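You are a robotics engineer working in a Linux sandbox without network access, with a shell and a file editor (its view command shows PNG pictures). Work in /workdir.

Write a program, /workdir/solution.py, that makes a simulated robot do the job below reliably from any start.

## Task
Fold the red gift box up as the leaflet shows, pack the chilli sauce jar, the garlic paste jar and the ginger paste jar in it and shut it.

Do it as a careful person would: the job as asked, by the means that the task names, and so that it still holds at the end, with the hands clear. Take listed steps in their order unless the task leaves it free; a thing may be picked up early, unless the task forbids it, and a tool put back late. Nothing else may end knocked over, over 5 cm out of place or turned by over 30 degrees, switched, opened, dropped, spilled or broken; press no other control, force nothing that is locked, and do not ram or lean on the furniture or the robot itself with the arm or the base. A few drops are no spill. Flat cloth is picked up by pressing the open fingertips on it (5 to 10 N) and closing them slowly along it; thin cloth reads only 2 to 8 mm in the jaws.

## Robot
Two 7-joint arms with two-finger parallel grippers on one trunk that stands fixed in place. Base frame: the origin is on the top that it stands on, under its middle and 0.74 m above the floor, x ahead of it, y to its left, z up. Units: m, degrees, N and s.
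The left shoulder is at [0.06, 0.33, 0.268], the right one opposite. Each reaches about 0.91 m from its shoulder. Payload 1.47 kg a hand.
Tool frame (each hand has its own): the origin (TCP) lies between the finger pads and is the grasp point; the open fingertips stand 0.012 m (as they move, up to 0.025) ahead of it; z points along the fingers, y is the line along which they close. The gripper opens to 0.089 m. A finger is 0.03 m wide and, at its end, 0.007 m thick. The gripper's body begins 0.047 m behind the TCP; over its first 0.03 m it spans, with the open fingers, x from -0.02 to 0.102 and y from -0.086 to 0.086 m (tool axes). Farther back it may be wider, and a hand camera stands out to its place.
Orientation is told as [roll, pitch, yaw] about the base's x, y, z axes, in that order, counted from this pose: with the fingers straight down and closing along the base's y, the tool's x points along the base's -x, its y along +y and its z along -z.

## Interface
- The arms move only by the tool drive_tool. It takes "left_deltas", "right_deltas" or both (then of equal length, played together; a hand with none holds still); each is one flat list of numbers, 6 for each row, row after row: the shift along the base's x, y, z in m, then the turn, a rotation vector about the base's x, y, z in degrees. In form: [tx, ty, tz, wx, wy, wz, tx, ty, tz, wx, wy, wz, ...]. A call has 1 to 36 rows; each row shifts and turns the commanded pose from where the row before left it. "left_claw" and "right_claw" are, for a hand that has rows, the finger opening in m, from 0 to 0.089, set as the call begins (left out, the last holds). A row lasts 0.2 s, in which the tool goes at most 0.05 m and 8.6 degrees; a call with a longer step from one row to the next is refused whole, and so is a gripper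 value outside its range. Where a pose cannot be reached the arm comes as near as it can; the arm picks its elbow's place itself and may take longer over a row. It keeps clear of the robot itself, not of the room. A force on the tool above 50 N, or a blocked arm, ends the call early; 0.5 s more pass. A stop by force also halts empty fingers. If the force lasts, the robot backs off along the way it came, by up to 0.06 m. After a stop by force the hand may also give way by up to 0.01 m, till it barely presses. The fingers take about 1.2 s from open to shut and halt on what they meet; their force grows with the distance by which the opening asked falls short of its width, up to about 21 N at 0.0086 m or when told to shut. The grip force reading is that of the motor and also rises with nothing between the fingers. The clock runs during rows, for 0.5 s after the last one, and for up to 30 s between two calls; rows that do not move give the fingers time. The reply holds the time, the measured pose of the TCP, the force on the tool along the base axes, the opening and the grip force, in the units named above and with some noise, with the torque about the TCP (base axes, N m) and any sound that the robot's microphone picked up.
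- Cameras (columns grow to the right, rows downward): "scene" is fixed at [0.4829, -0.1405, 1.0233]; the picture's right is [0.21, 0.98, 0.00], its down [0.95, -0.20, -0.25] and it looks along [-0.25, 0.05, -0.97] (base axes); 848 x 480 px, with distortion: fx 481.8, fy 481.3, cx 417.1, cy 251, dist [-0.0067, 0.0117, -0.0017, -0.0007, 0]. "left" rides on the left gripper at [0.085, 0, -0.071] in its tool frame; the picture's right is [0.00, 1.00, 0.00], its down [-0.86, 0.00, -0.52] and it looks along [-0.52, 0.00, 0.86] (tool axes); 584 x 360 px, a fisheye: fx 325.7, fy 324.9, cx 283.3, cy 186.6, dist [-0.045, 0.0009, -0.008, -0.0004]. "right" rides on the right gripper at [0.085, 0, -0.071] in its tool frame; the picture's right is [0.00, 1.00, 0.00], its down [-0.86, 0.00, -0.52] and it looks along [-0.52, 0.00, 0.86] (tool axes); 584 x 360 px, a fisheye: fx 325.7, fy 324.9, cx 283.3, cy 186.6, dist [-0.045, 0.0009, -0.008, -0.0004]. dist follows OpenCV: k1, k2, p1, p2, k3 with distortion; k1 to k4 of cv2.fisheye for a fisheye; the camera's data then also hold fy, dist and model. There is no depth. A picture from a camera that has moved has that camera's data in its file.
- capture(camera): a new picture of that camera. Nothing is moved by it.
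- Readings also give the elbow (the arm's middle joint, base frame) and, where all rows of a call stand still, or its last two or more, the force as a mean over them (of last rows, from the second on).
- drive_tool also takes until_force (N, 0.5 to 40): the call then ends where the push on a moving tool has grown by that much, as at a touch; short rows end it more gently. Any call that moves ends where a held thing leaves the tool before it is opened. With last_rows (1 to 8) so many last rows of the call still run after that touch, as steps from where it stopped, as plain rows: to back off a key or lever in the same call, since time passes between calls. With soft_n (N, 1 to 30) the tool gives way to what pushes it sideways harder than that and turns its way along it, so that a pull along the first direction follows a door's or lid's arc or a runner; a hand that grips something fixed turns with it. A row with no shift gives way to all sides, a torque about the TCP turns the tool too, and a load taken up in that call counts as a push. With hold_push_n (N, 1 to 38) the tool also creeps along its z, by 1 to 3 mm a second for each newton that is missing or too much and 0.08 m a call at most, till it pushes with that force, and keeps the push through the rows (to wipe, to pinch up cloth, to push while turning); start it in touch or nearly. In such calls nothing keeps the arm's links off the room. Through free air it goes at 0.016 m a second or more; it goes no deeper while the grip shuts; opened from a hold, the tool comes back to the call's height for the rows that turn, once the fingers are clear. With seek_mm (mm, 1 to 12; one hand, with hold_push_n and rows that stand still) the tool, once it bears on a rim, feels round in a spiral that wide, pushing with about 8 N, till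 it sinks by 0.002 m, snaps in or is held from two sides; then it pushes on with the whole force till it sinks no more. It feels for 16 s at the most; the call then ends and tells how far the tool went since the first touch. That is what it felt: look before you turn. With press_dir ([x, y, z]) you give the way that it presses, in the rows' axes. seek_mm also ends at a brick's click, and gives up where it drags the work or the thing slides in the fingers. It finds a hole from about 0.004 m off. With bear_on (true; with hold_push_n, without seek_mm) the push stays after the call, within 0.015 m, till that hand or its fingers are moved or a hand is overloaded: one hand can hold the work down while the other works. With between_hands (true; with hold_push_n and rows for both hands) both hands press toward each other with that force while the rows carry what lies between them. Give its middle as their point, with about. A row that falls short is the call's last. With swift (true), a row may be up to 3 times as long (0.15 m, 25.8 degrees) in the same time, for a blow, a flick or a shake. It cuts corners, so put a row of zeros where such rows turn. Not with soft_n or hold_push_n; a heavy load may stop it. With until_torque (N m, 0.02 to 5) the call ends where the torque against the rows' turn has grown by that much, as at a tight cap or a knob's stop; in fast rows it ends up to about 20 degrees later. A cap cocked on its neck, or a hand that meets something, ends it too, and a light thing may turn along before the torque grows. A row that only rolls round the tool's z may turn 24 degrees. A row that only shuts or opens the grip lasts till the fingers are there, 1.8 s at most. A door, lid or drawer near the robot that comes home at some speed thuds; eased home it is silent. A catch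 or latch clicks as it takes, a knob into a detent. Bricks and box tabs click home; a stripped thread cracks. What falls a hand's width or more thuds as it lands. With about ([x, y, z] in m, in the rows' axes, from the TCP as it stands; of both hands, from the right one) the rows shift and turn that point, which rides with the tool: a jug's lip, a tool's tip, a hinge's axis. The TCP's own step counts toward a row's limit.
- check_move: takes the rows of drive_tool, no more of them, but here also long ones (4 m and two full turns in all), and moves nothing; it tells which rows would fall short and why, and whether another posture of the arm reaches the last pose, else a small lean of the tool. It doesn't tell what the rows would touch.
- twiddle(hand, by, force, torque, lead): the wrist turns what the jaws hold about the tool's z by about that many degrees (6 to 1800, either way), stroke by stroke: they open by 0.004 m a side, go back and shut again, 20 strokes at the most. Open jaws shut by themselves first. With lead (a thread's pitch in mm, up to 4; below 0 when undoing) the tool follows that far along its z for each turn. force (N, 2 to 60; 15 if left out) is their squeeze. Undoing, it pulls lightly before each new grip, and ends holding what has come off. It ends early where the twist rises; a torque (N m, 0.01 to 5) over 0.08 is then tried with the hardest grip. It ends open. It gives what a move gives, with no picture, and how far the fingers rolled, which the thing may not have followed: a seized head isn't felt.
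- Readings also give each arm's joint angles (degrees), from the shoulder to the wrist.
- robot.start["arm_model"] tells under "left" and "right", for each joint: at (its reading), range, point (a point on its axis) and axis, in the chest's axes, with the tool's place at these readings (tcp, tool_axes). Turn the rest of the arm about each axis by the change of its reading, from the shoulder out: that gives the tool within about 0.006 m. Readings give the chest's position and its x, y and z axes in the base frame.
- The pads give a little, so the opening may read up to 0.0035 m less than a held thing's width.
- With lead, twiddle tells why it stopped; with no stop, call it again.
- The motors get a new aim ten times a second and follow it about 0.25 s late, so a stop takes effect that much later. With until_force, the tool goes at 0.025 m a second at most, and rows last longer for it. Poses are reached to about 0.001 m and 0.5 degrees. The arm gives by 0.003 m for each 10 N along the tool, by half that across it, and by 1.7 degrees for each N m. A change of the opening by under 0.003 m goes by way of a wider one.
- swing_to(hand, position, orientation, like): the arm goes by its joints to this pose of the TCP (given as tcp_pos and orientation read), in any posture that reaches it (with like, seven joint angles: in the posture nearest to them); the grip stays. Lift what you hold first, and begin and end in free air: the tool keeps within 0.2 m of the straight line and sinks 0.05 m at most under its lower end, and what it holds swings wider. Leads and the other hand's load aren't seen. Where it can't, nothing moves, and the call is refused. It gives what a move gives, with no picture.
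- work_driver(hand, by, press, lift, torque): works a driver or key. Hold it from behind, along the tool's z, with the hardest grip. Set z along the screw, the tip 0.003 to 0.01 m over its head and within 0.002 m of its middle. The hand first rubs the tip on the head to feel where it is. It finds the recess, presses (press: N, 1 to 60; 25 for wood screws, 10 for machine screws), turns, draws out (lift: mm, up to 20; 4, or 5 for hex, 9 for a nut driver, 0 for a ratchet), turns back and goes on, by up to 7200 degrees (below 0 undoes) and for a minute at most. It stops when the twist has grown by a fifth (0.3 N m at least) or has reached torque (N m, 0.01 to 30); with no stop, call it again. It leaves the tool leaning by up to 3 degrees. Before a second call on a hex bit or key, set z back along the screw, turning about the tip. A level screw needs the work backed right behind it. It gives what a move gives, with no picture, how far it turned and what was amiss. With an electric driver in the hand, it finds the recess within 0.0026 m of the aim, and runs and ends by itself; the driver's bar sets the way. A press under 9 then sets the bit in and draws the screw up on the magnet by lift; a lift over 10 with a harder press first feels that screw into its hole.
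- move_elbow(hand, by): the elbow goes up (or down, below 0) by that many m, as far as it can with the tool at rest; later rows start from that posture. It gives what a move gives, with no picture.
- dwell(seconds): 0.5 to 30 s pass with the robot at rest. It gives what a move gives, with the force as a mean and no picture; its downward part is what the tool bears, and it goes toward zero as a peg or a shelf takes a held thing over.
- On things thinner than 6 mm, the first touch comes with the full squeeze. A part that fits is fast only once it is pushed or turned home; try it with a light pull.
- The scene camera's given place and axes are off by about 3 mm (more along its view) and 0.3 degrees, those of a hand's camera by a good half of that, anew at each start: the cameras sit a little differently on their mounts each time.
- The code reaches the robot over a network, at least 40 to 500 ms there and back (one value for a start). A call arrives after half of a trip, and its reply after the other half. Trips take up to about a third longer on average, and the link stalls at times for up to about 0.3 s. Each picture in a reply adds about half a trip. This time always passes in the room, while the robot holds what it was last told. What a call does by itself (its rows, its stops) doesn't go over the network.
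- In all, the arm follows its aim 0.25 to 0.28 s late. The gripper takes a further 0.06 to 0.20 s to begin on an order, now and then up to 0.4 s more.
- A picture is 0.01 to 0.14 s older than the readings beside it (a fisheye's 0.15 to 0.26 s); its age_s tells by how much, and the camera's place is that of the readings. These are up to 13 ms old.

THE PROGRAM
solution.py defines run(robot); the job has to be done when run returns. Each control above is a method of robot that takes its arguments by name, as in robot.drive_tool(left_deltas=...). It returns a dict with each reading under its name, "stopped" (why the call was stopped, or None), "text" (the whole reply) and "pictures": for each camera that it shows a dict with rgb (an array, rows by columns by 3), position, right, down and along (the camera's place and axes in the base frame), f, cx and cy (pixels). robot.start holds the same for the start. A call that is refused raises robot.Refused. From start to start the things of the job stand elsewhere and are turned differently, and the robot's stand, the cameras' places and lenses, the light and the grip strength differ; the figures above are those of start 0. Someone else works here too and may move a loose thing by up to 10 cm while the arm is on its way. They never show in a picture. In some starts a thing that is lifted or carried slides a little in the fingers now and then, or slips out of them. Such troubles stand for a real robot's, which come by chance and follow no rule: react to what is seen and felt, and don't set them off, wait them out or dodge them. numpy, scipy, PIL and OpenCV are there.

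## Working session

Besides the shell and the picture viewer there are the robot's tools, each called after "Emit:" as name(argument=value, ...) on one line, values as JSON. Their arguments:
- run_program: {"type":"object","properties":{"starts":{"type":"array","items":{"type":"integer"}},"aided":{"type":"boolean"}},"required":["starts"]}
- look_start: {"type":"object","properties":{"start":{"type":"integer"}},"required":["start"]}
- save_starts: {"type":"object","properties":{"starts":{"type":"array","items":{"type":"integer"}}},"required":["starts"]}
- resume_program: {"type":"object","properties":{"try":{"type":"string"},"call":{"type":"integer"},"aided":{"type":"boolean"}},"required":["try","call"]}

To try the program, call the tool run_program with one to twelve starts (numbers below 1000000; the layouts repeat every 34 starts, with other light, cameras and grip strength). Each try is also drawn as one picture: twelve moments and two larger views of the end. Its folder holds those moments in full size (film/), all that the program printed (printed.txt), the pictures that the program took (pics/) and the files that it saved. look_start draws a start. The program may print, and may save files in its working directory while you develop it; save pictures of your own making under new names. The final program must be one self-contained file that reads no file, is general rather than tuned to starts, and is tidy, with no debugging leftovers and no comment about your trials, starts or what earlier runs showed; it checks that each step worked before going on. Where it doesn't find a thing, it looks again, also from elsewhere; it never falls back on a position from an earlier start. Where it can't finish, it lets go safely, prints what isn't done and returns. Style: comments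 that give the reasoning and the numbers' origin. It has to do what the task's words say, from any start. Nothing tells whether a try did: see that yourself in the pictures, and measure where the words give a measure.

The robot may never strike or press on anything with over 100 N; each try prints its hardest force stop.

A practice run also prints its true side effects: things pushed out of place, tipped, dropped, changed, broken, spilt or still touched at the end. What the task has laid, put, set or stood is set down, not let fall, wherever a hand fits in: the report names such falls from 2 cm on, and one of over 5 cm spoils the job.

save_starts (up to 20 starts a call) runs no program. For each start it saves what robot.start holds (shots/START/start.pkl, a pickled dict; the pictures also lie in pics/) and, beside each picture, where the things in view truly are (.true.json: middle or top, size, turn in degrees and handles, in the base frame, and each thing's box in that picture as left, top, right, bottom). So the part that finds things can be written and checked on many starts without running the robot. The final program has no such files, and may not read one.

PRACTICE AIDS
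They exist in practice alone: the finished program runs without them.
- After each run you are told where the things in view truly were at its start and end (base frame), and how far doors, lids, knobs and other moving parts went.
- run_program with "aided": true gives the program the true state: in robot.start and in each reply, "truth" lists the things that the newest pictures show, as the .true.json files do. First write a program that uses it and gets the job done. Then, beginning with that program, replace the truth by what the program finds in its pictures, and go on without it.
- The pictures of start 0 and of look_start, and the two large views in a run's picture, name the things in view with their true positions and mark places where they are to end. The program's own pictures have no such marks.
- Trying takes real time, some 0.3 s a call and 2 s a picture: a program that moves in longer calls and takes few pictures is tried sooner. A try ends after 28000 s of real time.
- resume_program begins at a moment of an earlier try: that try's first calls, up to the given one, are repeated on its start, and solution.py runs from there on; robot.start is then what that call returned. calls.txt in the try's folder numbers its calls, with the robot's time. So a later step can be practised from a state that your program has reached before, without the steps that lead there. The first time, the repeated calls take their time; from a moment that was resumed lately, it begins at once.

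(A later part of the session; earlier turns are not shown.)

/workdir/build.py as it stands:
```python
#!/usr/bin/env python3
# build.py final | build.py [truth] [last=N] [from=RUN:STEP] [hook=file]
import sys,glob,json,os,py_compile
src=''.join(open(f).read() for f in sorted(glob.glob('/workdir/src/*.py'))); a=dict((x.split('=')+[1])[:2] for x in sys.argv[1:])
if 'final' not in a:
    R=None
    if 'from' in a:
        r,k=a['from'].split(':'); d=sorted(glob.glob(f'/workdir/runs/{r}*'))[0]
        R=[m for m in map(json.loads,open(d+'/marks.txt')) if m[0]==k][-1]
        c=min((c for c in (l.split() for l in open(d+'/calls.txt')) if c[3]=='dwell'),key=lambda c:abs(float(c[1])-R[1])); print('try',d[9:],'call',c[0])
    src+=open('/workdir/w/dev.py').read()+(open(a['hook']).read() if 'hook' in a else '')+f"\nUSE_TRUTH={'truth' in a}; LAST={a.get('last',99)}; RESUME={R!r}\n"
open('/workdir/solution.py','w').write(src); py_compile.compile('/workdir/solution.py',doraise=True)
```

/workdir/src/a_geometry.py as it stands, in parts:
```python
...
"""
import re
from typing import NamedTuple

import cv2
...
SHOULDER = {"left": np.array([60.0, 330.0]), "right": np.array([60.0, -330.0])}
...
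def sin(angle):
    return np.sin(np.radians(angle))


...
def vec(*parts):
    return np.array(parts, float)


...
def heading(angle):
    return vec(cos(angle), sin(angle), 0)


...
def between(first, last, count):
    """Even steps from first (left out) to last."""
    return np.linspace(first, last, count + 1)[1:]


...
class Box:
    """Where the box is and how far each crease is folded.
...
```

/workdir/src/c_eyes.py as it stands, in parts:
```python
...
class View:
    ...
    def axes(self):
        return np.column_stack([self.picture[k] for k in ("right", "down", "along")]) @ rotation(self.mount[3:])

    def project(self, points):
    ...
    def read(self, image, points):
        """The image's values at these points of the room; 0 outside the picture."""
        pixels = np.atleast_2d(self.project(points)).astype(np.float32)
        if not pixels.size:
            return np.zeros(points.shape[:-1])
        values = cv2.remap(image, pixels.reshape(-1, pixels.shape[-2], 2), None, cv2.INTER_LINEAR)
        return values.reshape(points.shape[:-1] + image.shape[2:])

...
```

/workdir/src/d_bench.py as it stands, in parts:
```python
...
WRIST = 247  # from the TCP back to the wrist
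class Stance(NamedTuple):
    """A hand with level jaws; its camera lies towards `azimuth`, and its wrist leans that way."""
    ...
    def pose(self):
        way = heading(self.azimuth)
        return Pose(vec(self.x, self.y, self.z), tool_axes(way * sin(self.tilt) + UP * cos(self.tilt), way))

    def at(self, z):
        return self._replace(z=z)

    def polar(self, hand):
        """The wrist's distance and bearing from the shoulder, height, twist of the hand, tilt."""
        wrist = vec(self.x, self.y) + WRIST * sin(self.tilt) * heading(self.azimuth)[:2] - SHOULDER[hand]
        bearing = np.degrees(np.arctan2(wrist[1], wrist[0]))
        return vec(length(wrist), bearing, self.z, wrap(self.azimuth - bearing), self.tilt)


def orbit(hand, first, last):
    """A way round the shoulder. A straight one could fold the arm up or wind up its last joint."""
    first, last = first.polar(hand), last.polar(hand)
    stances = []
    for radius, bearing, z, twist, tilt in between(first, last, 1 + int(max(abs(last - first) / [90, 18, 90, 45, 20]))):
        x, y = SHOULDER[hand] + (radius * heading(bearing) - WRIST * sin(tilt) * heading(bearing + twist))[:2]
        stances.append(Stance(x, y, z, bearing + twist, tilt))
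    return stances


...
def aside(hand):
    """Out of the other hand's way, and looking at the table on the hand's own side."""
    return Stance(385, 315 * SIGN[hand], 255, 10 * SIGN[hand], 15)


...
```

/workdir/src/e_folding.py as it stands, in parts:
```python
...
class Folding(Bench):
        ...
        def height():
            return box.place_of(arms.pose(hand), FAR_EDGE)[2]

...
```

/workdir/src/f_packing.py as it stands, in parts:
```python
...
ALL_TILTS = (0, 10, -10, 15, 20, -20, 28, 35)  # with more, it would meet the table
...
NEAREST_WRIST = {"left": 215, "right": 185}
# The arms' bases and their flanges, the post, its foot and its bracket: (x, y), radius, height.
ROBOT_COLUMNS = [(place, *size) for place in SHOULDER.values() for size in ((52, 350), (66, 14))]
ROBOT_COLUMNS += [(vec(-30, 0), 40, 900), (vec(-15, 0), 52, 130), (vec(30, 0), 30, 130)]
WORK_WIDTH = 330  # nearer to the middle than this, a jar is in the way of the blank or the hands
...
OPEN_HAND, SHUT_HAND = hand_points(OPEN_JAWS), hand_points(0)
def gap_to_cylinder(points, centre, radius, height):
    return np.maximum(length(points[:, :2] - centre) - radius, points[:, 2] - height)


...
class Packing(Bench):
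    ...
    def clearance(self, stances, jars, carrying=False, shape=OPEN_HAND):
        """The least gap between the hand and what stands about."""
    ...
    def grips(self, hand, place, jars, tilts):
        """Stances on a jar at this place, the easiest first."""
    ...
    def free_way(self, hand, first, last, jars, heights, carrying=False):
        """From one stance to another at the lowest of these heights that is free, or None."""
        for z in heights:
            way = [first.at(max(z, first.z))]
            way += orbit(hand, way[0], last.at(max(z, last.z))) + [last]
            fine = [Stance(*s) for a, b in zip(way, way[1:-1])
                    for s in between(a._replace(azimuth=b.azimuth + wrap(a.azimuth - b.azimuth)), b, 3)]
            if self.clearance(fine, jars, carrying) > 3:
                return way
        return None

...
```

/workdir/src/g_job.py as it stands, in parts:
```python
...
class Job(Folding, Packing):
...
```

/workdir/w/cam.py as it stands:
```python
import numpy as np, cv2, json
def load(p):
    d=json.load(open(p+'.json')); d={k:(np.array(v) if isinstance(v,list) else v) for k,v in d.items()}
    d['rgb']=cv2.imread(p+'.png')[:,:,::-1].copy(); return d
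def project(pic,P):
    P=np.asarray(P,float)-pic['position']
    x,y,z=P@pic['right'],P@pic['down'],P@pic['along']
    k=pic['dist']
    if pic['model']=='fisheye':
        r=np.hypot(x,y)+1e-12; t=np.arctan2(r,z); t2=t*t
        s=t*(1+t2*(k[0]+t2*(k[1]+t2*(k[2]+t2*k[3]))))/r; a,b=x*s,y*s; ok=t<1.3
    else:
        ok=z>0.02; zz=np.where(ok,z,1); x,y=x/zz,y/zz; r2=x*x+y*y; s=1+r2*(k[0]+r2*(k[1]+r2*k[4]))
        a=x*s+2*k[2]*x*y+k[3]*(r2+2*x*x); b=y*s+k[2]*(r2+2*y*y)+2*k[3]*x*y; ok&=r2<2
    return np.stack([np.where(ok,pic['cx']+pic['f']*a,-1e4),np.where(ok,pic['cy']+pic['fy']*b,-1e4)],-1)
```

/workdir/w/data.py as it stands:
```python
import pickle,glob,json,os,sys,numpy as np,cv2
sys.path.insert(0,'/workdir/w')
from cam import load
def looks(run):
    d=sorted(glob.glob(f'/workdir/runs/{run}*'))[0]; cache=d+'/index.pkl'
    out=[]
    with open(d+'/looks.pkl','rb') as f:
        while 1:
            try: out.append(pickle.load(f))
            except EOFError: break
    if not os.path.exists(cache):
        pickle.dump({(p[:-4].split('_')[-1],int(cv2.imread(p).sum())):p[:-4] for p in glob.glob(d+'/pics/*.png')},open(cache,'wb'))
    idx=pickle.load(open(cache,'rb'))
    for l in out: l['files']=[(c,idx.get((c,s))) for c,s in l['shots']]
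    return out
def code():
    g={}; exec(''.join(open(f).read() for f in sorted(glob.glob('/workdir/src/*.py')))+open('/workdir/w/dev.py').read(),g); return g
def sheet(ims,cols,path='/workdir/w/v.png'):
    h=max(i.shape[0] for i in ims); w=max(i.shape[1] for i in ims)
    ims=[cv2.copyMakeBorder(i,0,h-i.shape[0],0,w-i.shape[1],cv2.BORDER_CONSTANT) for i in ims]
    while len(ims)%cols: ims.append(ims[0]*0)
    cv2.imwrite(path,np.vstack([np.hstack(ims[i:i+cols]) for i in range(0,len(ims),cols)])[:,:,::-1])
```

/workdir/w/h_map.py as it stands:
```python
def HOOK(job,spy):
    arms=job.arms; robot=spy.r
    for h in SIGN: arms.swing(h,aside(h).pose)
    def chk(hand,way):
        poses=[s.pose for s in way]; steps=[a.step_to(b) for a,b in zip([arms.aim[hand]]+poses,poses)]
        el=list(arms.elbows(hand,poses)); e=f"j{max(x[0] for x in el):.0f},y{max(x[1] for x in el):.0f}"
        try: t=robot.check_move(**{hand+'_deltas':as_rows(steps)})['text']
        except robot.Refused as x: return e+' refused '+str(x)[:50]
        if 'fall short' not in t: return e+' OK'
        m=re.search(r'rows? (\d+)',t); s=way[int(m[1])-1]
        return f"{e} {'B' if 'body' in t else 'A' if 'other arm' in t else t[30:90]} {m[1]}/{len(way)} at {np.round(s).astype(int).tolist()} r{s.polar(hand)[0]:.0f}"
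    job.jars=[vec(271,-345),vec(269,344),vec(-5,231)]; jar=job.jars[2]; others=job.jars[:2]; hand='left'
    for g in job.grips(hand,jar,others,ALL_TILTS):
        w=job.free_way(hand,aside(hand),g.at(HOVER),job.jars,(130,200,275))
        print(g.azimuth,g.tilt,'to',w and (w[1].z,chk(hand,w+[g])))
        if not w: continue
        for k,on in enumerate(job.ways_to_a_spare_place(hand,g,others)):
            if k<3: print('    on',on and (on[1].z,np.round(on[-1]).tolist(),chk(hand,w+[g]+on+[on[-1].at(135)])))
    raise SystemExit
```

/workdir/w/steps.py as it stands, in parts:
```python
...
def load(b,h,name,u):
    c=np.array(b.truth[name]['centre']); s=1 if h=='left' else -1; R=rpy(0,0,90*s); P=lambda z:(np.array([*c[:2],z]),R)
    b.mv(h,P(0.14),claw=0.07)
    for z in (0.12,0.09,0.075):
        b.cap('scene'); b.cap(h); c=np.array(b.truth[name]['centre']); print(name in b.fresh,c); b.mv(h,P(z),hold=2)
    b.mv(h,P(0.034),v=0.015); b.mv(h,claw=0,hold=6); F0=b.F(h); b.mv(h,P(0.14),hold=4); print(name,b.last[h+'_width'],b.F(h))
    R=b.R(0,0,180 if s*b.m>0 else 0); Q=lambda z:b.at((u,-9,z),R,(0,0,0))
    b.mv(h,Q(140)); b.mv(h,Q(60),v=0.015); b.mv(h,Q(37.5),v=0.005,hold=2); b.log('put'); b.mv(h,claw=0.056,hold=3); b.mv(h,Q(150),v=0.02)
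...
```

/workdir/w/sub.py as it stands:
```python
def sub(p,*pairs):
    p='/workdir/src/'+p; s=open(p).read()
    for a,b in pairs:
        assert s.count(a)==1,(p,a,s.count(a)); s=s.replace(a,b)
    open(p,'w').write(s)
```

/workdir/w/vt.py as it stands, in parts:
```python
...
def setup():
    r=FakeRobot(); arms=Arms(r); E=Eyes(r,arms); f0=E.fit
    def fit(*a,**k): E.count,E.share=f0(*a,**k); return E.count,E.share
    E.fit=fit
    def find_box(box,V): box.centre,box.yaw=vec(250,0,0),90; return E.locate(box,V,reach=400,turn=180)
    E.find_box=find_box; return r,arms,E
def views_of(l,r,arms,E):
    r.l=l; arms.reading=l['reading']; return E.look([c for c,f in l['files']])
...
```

Emit:
resume_program(try="runs/077_start155", call=18)

```text
start 155: the program ran to its end; ended at 52 s after 2 calls; force stops 0; side effects: none; picture: runs/079_start155/film.png
truly, at the start (base frame, m): red gift box middle [0.191, 0.081, 0.002], turned 96.0 degrees; chilli sauce jar middle [-0.005, 0.228, 0.021], turned 168.0 degrees; red gift box inside top [0.187, 0.08, 0.003], turned 96.0 degrees; garlic paste jar middle [0.187, 0.428, 0.02], turned 148.0 degrees; ginger paste jar middle [0.064, -0.205, 0.02], turned -26.0 degrees; red gift box front wall middle [0.279, 0.089, 0.002], turned to -0.0 degrees (shut 90.0, open 0.0); red gift box left front ear middle [0.29, -0.03, 0.002], turned to 0.0 degrees (shut 90.0, open 0.0); red gift box right front ear middle [0.266, 0.209, 0.002], turned to -0.0 degrees (shut 90.0, open 0.0); red gift box left outer wall middle [0.204, -0.05, 0.002], turned to 0.0 degrees (shut 90.0, open 0.0); red gift box left wall top middle [0.207, -0.085, 0.002], turned to -0.0 degrees (shut 90.0, open 0.0); red gift box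 right outer wall middle [0.178, 0.211, 0.002], turned to 0.0 degrees (shut 90.0, open 0.0); red gift box left inner wall middle [0.211, -0.121, 0.002], turned to -0.0 degrees (shut 90.0, open 0.0); red gift box right inner wall middle [0.171, 0.282, 0.002], turned to -0.0 degrees (shut 90.0, open 0.0); red gift box right wall top middle [0.174, 0.247, 0.002], turned to -0.0 degrees (shut 90.0, open 0.0); red gift box back wall middle [0.102, 0.072, 0.002], turned to -0.0 degrees (shut 90.0, open 0.0); red gift box left back ear middle [0.116, -0.048, 0.002], turned to 0.0 degrees (shut 90.0, open 0.0)
truly, at the end (base frame, m): red gift box middle [0.191, 0.081, 0.002], turned 96.0 degrees; chilli sauce jar middle [-0.005, 0.228, 0.021], turned 168.0 degrees; red gift box inside top [0.187, 0.08, 0.003], turned 96.0 degrees; garlic paste jar middle [0.187, 0.428, 0.02], turned 148.0 degrees; ginger paste jar middle [0.064, -0.205, 0.02], turned -26.0 degrees; red gift box right front ear middle [0.266, 0.209, 0.002], turned to -0.0 degrees (shut 90.0, open 0.0); red gift box right inner wall middle [0.171, 0.282, 0.002], turned to -0.0 degrees (shut 90.0, open 0.0); red gift box right wall top middle [0.174, 0.247, 0.002], turned to -0.0 degrees (shut 90.0, open 0.0); red gift box right outer wall middle [0.178, 0.211, 0.002], turned to 0.0 degrees (shut 90.0, open 0.0); red gift box front wall middle [0.279, 0.089, 0.002], turned to -0.0 degrees (shut 90.0, open 0.0); red gift box left inner wall middle [0.211, -0.121, 0.002], turned to -0.0 degrees (shut 90.0, open 0.0); red gift box left wall top middle [0.207, -0.085, 0.002], turned to -0.0 degrees (shut 90.0, open 0.0); red gift box left front ear middle [0.29, -0.03, 0.002], turned to 0.0 degrees (shut 90.0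, open 0.0); red gift box right back ear middle [0.092, 0.191, 0.002], turned to 0.0 degrees (shut 90.0, open 0.0); red gift box left outer wall middle [0.204, -0.05, 0.002], turned to 0.0 degrees (shut 90.0, open 0.0)
truly, parts that move: red gift box front wall turns from 90 (shut) to 0 (open) degrees: -0 at the start, -0 to -0 on the way, -0 at the end; red gift box left front ear turns from 90 (shut) to 0 (open) degrees: 0 at the start, 0 to 0 on the way, 0 at the end; red gift box right front ear turns from 90 (shut) to 0 (open) degrees: -0 at the start, -0 to -0 on the way, -0 at the end; red gift box left outer wall turns from 90 (shut) to 0 (open) degrees: 0 at the start, 0 to 0 on the way, 0 at the end; red gift box left wall top turns from 90 (shut) to 0 (open) degrees: -0 at the start, -0 to -0 on the way, -0 at the end; red gift box right outer wall turns from 90 (shut) to 0 (open) degrees: 0 at the start, 0 to 0 on the way, 0 at the end; red gift box left inner wall turns from 90 (shut) to 0 (open) degrees: -0 at the start, -0 to -0 on the way, -0 at the end; red gift box right inner wall turns from 90 (shut) to 0 (open) degrees: -0 at the start, -0 to -0 on the way, -0 at the end
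240 28 to None
255 28 to None
270 28 to None
```

```bash
cd /workdir; cat > w/ed.py <<'EOF'
from sub import sub
sub('d_bench.py',('''def orbit(hand, first, last):
    """A way round the shoulder. A straight one could fold the arm up or wind up its last joint."""
    first, last = first.polar(hand), last.polar(hand)
    stances = []
    for radius, bearing, z, twist, tilt in between(first, last, 1 + int(max(abs(last - first) / [90, 18, 90, 45, 20]))):
        x, y = SHOULDER[hand] + (radius * heading(bearing) - WRIST * sin(tilt) * heading(bearing + twist))[:2]
        stances.append(Stance(x, y, z, bearing + twist, tilt))
    return stances
''','''def orbit(hand, first, last, tight=False):
    """A way round the shoulder. A straight one could fold the arm up or wind up its last joint.
    A tight one keeps to the inner end's distance for half of the way, to get past the post."""
    stages = [first.polar(hand), last.polar(hand)]
    if tight:
        stages.insert(1, np.where([1, 0, 0, 1, 1], min(stages, key=lambda stage: stage[0]), np.mean(stages, axis=0)))
    stances = []
    for a, b in zip(stages, stages[1:]):
        for radius, bearing, z, twist, tilt in between(a, b, 1 + int(max(abs(b - a) / [90, 18, 90, 45, 20]))):
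            x, y = SHOULDER[hand] + (radius * heading(bearing) - WRIST * sin(tilt) * heading(bearing + twist))[:2]
            stances.append(Stance(x, y, z, bearing + twist, tilt))
    return stances
'''))
sub('f_packing.py',('''        for z in heights:
            way = [first.at(max(z, first.z))]
            way += orbit(hand, way[0], last.at(max(z, last.z))) + [last]
''','''        for z, tight in product(heights, (False, True)):
            way = [first.at(max(z, first.z))]
            way += orbit(hand, way[0], last.at(max(z, last.z)), tight) + [last]
'''))
sub('a_geometry.py',('''import re
''','''import re
from itertools import product
'''))
EOF
cd w; python3 ed.py; cd ..; ./build.py from=077_start155:0 hook=w/h_map.py; cat w/plan_test.py; cat w/moved_test.py
```

```text
try runs/077_start155 call 18
import sys,pickle,time,glob; sys.path.insert(0,'/workdir/w')
from truth import truth
from cam import load
exec(''.join(open(f).read() for f in sorted(glob.glob('/workdir/src/*.py'))))
class R:
    start=pickle.load(open('/workdir/shots/0/start.pkl','rb')); Refused=KeyError
    def check_move(**k): return {'text':''}
WALL={2:533,23:530,0:581,3:578,12:631,27:631,19:728,7:773,14:773}
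for n in ([int(a) for a in sys.argv[1:]] or range(34)):
    T=truth(n); b=T['red gift box']; job=Job(R); job.box=Box(np.array(b['centre'][:2])*1000,b['yaw'])
    job.note_jars([np.array(x['centre'][:2])*1000 for k,x in T.items() if k.endswith('jar')])
    job.left_wall=WALL.get(n,max(530,max(j[1] for j in job.jars)+220))
    job.arms.reading=dict(R.start); job.arms.reading.update({'left_joint angles':[-24,-18,22,127,8,84,8],'right_joint angles':[12,-17,-10,128,0,84,13]})
    out=[]; t=time.time()
    for it in range(6):
        aw=job.awkward_jars()
        if not aw: break
        for jar in aw:
            p=job.plan(jar,ALL_TILTS,job.ways_to_a_spare_place)
            if p:
                g=p[1][-1]; e=p[2][-1]; out.append(f"{p[0][0]}({g.x:.0f},{g.y:.0f} az{g.azimuth:.0f} t{g.tilt:.0f})>({e.x:.0f},{e.y:.0f})")
                job.jars=[j if j is not jar else vec(e.x,e.y) for j in job.jars]; break
        else:
            out.append('FAIL '+str([(j.round().tolist(),[len(job.grips(h,j,[o for o in job.jars if o is not j],ALL_TILTS)) for h in SIGN]) for j in aw])); break
    job.latched={1,-1}; job.box=Box(*PACKING_PLACE)
    for it in range(5):
        if not job.jars: break
        for jar in sorted(job.jars,key=lambda j:-j[0]):
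            p=job.plan(jar,PACKING_TILTS,job.ways_into_the_box)
            if p:
                g=p[1][-1]; e=p[2][-1]; out.append(f"P{p[0][0]}t{g.tilt:.0f}")
                job.jars=[j for j in job.jars if j is not jar]; job.packed.append((job.box.axes.T@(vec(e.x,e.y,0)-job.box.centre))[:2]); break
        else: out.append('PACKFAIL '+str(np.round(job.jars).tolist())); break
    print(n,job.left_wall,*out,f'{time.time()-t:.1f}s',flush=True)
import sys,pickle,time,glob; sys.path.insert(0,'/workdir/w')
from truth import truth
exec(''.join(open(f).read() for f in sorted(glob.glob('/workdir/src/*.py'))))
class R:
    start=pickle.load(open('/workdir/shots/0/start.pkl','rb')); Refused=KeyError
    def check_move(**k): return {'text':''}
WALL={2:533,23:530,0:581,3:578,12:631,27:631,19:728,7:773,14:773,22:677,13:530,30:530}
rnd=np.random.default_rng(int(sys.argv[1])); bad=tot=0
outline=np.vstack([edge_points(p.outline,10)[0] for p in PANELS.values()])
for n in range(34):
  if n==1: continue
  T=truth(n); b=T['red gift box']; J=[np.array(x['centre'][:2])*1000 for k,x in T.items() if k.endswith('jar')]
  wall=WALL.get(n,max(530,max(j[1] for j in J)+220))
  for k in range(3):
    box=Box(np.array(b['centre'][:2])*1000,b['yaw']); O=box.centre[:2]+outline@box.axes[:2,:2].T
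    for _ in range(50):
        p=J[k]+rnd.uniform(65,100)*heading(rnd.uniform(0,360))[:2]
        if length(O-p).min()>30 and length(p-box.centre[:2])>130 and all(length(p-J[i])>55 for i in range(3) if i!=k) and min(length(p-s) for s in SHOULDER.values())>92 and length(p-(-15,0))>80 and -100<p[0]<max(275,max(j[0] for j in J)+10) and p[1]<wall-45 and p[1]>min(-450,min(j[1] for j in J))-20: break
    else: continue
    job=Job(R); job.box=box; job.left_wall=wall; job.note_jars([p if i==k else J[i] for i in range(3)])
    job.arms.reading=dict(R.start); job.arms.reading.update({'left_joint angles':[-19,-17,18,127,7,84,6],'right_joint angles':[12,-17,-10,128,0,84,13]})
    tot+=1
    for it in range(6):
        aw=job.awkward_jars()
        if not aw: break
        for jar in aw:
            pl=job.plan(jar,ALL_TILTS,job.ways_to_a_spare_place)
            if pl:
                e=pl[2][-1]; job.jars=[j if j is not jar else vec(e.x,e.y) for j in job.jars]; break
        else:
            bad+=1; print(n,wall,'moved',J[k].round(),'->',p.round(),'FAIL',[(j.round().tolist(),[len(job.grips(h,j,[o for o in job.jars if o is not j],ALL_TILTS)) for h in SIGN]) for j in aw],flush=True); break
print(bad,'of',tot)
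```

Emit:
resume_program(try="runs/077_start155", call=18)

```text
start 155: the program ran to its end; ended at 52 s after 2 calls; force stops 0; side effects: none; picture: runs/080_start155/film.png
truly, at the start (base frame, m): red gift box middle [0.191, 0.081, 0.002], turned 96.0 degrees; chilli sauce jar middle [-0.005, 0.228, 0.021], turned 168.0 degrees; red gift box inside top [0.187, 0.08, 0.003], turned 96.0 degrees; garlic paste jar middle [0.187, 0.428, 0.02], turned 148.0 degrees; ginger paste jar middle [0.064, -0.205, 0.02], turned -26.0 degrees; red gift box front wall middle [0.279, 0.089, 0.002], turned to -0.0 degrees (shut 90.0, open 0.0); red gift box left front ear middle [0.29, -0.03, 0.002], turned to 0.0 degrees (shut 90.0, open 0.0); red gift box right front ear middle [0.266, 0.209, 0.002], turned to -0.0 degrees (shut 90.0, open 0.0); red gift box left outer wall middle [0.204, -0.05, 0.002], turned to 0.0 degrees (shut 90.0, open 0.0); red gift box left wall top middle [0.207, -0.085, 0.002], turned to -0.0 degrees (shut 90.0, open 0.0); red gift box right outer wall middle [0.178, 0.211, 0.002], turned to 0.0 degrees (shut 90.0, open 0.0); red gift box left inner wall middle [0.211, -0.121, 0.002], turned to -0.0 degrees (shut 90.0, open 0.0); red gift box right inner wall middle [0.171, 0.282, 0.002], turned to -0.0 degrees (shut 90.0, open 0.0); red gift box right wall top middle [0.174, 0.247, 0.002], turned to -0.0 degrees (shut 90.0, open 0.0); red gift box back wall middle [0.102, 0.072, 0.002], turned to -0.0 degrees (shut 90.0, open 0.0); red gift box left back ear middle [0.116, -0.048, 0.002], turned to 0.0 degrees (shut 90.0, open 0.0)
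truly, at the end (base frame, m): red gift box middle [0.191, 0.081, 0.002], turned 96.0 degrees; chilli sauce jar middle [-0.005, 0.228, 0.021], turned 168.0 degrees; red gift box inside top [0.187, 0.08, 0.003], turned 96.0 degrees; garlic paste jar middle [0.187, 0.428, 0.02], turned 148.0 degrees; ginger paste jar middle [0.064, -0.205, 0.02], turned -26.0 degrees; red gift box right front ear middle [0.266, 0.209, 0.002], turned to -0.0 degrees (shut 90.0, open 0.0); red gift box right inner wall middle [0.171, 0.282, 0.002], turned to -0.0 degrees (shut 90.0, open 0.0); red gift box right wall top middle [0.174, 0.247, 0.002], turned to -0.0 degrees (shut 90.0, open 0.0); red gift box right outer wall middle [0.178, 0.211, 0.002], turned to 0.0 degrees (shut 90.0, open 0.0); red gift box front wall middle [0.279, 0.089, 0.002], turned to -0.0 degrees (shut 90.0, open 0.0); red gift box left inner wall middle [0.211, -0.121, 0.002], turned to -0.0 degrees (shut 90.0, open 0.0); red gift box left wall top middle [0.207, -0.085, 0.002], turned to -0.0 degrees (shut 90.0, open 0.0); red gift box left front ear middle [0.29, -0.03, 0.002], turned to 0.0 degrees (shut 90.0, open 0.0); red gift box right back ear middle [0.092, 0.191, 0.002], turned to 0.0 degrees (shut 90.0, open 0.0); red gift box left outer wall middle [0.204, -0.05, 0.002], turned to 0.0 degrees (shut 90.0, open 0.0)
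truly, parts that move: red gift box front wall turns from 90 (shut) to 0 (open) degrees: -0 at the start, -0 to -0 on the way, -0 at the end; red gift box left front ear turns from 90 (shut) to 0 (open) degrees: 0 at the start, 0 to 0 on the way, 0 at the end; red gift box right front ear turns from 90 (shut) to 0 (open) degrees: -0 at the start, -0 to -0 on the way, -0 at the end; red gift box left outer wall turns from 90 (shut) to 0 (open) degrees: 0 at the start, 0 to 0 on the way, 0 at the end; red gift box left wall top turns from 90 (shut) to 0 (open) degrees: -0 at the start, -0 to -0 on the way, -0 at the end; red gift box right outer wall turns from 90 (shut) to 0 (open) degrees: 0 at the start, 0 to 0 on the way, 0 at the end; red gift box left inner wall turns from 90 (shut) to 0 (open) degrees: -0 at the start, -0 to -0 on the way, -0 at the end; red gift box right inner wall turns from 90 (shut) to 0 (open) degrees: -0 at the start, -0 to -0 on the way, -0 at the end
240 28 to None
255 28 to None
270 28 to None
```

```bash
cd /workdir; cat > w/t19.py <<'EOF'
import sys,pickle,time,glob; sys.path.insert(0,'/workdir/w')
exec(''.join(open(f).read() for f in sorted(glob.glob('/workdir/src/*.py'))))
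class R:
    start=pickle.load(open('/workdir/shots/0/start.pkl','rb')); Refused=KeyError
    def check_move(**k): return {'text':''}
job=Job(R); job.box=Box((191,81),96); job.left_wall=729; job.jars=[vec(271,-345),vec(269,344),vec(-5,231)]; jar=job.jars[2]; others=job.jars[:2]; hand='left'
for g in job.grips(hand,jar,others,ALL_TILTS):
  for z in (130,200):
    way=orbit(hand,aside(hand),g.at(z),True)
    print(g,z)
    for s in way:
        P=s.pose.place+OPEN_HAND@s.pose.axes.T
        print('   ',np.round(s),round(job.clearance([s],job.jars)),[round(gap_to_cylinder(P,c,r,h).min()) for c,r,h in ROBOT_COLUMNS],round(gap_to_cylinder(P,jar,23,40).min()))
  break
EOF
python3 w/t19.py
```

```text
Stance(x=np.float64(-5.0), y=np.float64(231.0), z=34, azimuth=240, tilt=28) 130
    [320. 245. 239.  -7.  18.] 173 [190, 204, 502, 488, 333, 308, 291] 275
    [245. 208. 224. -25.  22.] 143 [143, 183, 436, 422, 235, 211, 196] 194
    [173. 203. 208. -42.  25.] 94 [94, 167, 383, 378, 169, 146, 138] 141
    [114. 225. 192. -59.  28.] 46 [46, 152, 336, 351, 138, 119, 124] 126
    [ 85. 214. 177. -75.  28.] 46 [46, 136, 306, 331, 78, 88, 78] 110
    [ 54. 212. 161. -90.  28.] 7 [46, 120, 310, 326, 7, 48, 49] 94
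    [  23.  217.  146. -105.   28.] 4 [46, 105, 310, 325, 4, 34, 51] 79
    [  -5.  231.  130. -120.   28.] 14 [46, 89, 344, 337, 14, 56, 103] 63
Stance(x=np.float64(-5.0), y=np.float64(231.0), z=34, azimuth=240, tilt=28) 200
    [320. 245. 248.  -7.  18.] 182 [190, 211, 502, 488, 333, 308, 291] 275
    [245. 208. 241. -25.  22.] 143 [143, 201, 436, 422, 235, 211, 196] 194
    [173. 203. 234. -42.  25.] 94 [94, 194, 383, 382, 169, 146, 138] 168
    [114. 225. 228. -59.  28.] 46 [46, 187, 336, 359, 138, 124, 128] 161
    [ 85. 214. 221. -75.  28.] 46 [46, 180, 306, 338, 78, 94, 92] 154
    [ 54. 212. 214. -90.  28.] 7 [46, 173, 310, 333, 7, 85, 85] 147
    [  23.  217.  207. -105.   28.] 4 [46, 166, 310, 342, 4, 78, 78] 140
    [  -5.  231.  200. -120.   28.] 14 [46, 159, 344, 359, 14, 71, 105] 133
```

```bash
cd /workdir; cat > w/vp.py <<'EOF'
import sys; sys.path.insert(0,'/workdir/w')
from vt import *
r,arms,E=setup(); L=looks('077_start155'); S=[l for l in L if l['tag']=='survey']
V=sum((views_of(l,r,arms,E) for l in S),[]); ims=[]
for v in [V[i] for i in (3,4,6,7)]:
    im=cv2.resize(v.picture['rgb'].copy(),None,fx=1.5,fy=1.5)
    for z in range(50,400,50):
        P=np.array([vec(-30,0,z)+40*heading(a) for a in range(0,360,10)])
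        cv2.polylines(im,[(v.project(P)*1.5).astype(np.int32)],True,(0,255,0),1)
    ims.append(im)
sheet(ims,2)
EOF
python3 w/vp.py
```

```text
(no output)
```

View /workdir/w/v.png

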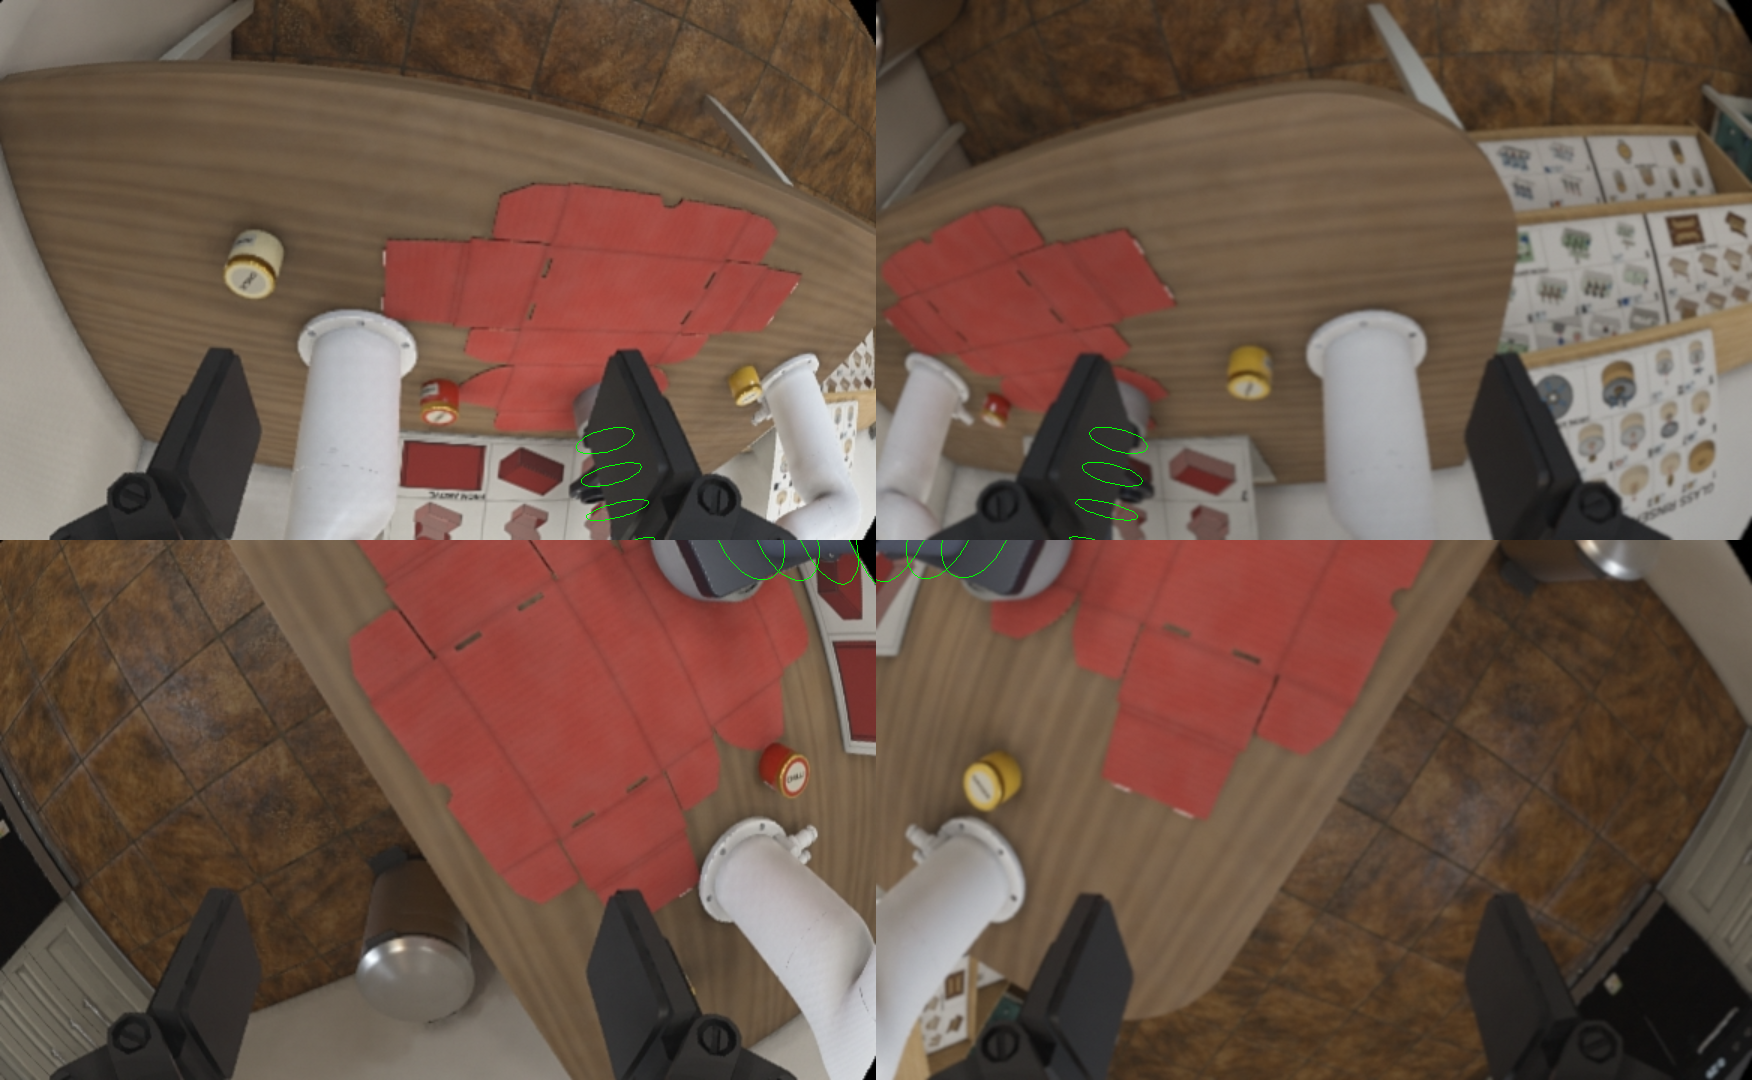

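```bash
cd /workdir; sed -i 's/for i in (3,4,6,7)/for i in (0,1,2)/; s/range(50,400,50)/range(50,700,50)/' w/vp.py; python3 w/vp.py
```

```text
(no output)
```

View /workdir/w/v.png

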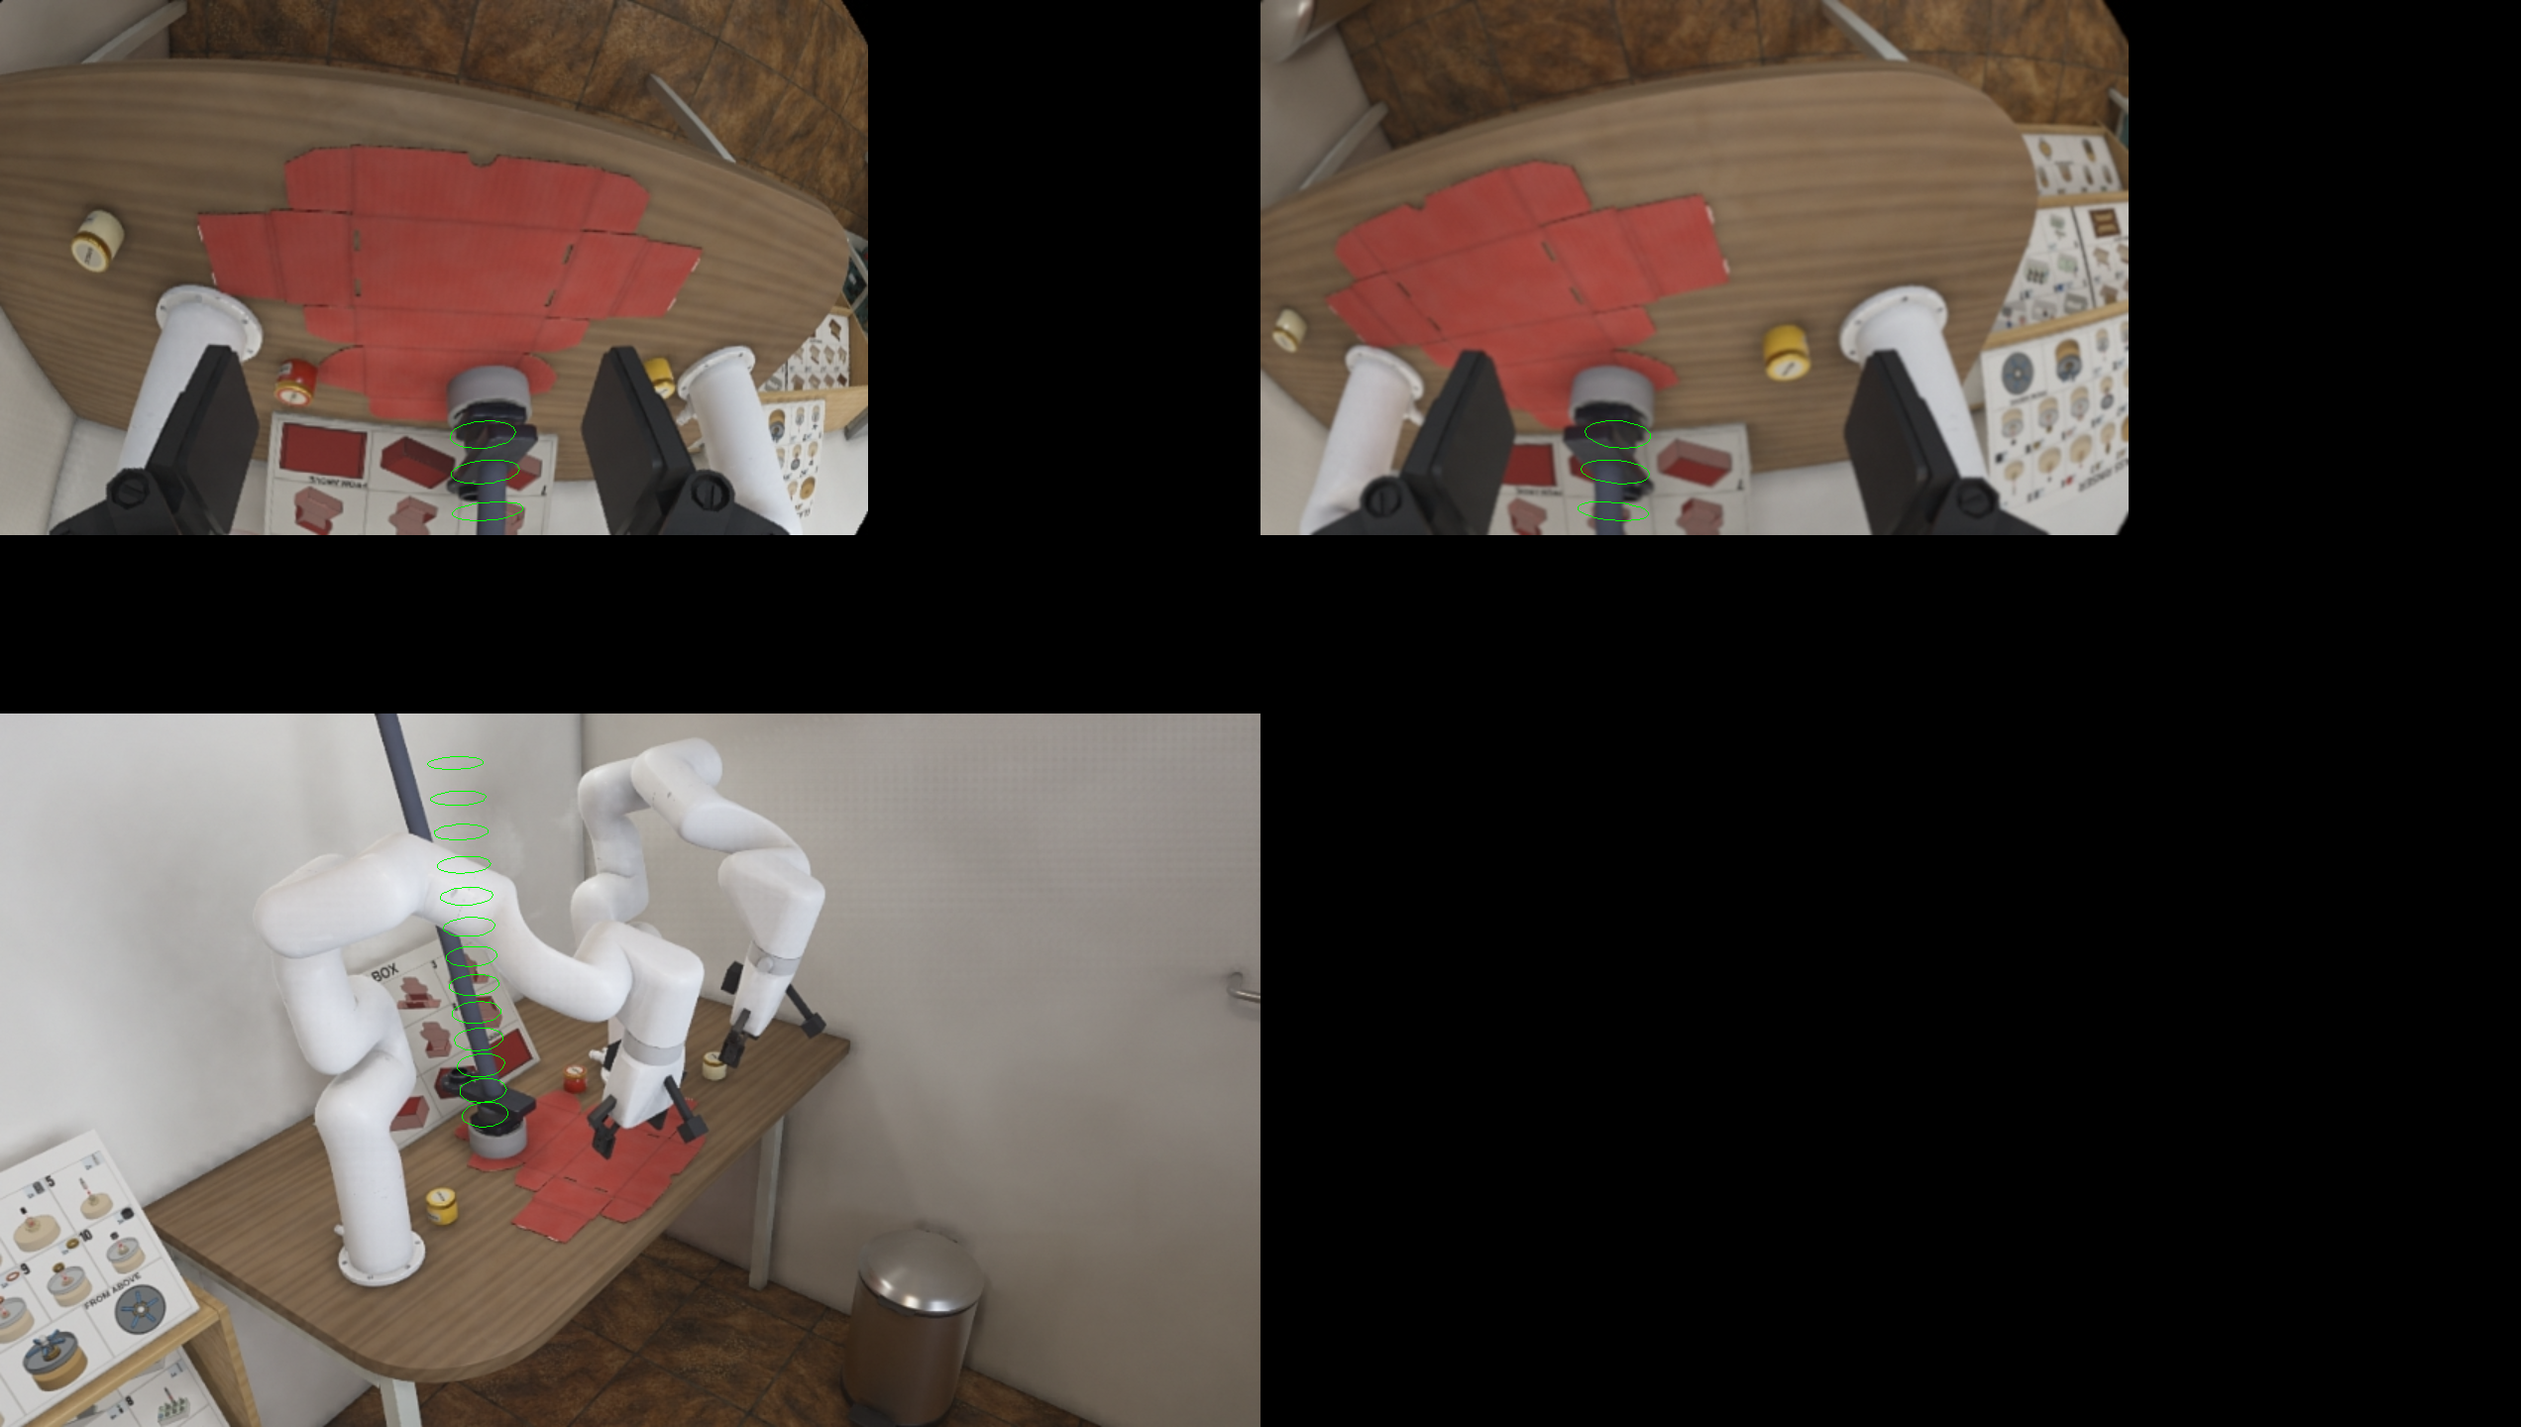

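```bash
cd /workdir; cat > w/ed.py <<'EOF'
from sub import sub
sub('f_packing.py',('''# The arms' bases and their flanges, the post, its foot and its bracket: (x, y), radius, height.
''','''# (x, y), radius, height: the arms' bases and their flanges; the post, which leans back, its foot and its bracket.
'''),('''[(vec(-30, 0), 40, 900), (vec(-15, 0), 52, 130), (vec(30, 0), 30, 130)]''','''[(vec(-38, 0), 27, 900), (vec(-10, 0), 20, 220), (vec(-15, 0), 52, 130), (vec(30, 0), 30, 130)]'''))
EOF
cd w; python3 ed.py; cd ..; python3 w/plan_test.py 19 22 3 7 13 2; ./build.py from=077_start155:0 hook=w/h_map.py; sed -i 's/    raise SystemExit/    job.jars=JARS0/; s/    arms=job.arms; robot=spy.r/    arms=job.arms; robot=spy.r; JARS0=job.jars/' w/h_map.py; ./build.py from=077_start155:0 hook=w/h_map.py last=1
```

```text
19 728 l(187,428 az45 t20)>(268,345) r(64,-205 az75 t28)>(268,-345) l(-5,228 az270 t28)>(255,415) Plt10 Prt10 Plt10 0.4s
22 530 r(251,-313 az0 t10)>(268,-345) l(225,300 az345 t15)>(268,345) l(29,215 az285 t35)>(255,415) Plt10 Prt10 Plt10 0.5s
3 578 l(277,185 az330 t0)>(268,485) l(101,232 az300 t35)>(268,345) Plt10 Plt10 Prt10 0.5s
7 773 r(85,-189 az75 t20)>(268,-345) Plt0 Prt10 Plt10 0.3s
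13 530 l(287,149 az315 t10)>(268,345) l(62,118 az285 t15)>(255,415) Plt10 Plt10 Prt0 1.6s
2 533 l(176,149 az300 t10)>(268,345) l(64,182 az300 t28)>(255,415) Plt10 Plt10 Prt0 0.4s
try runs/077_start155 call 18
try runs/077_start155 call 18
```

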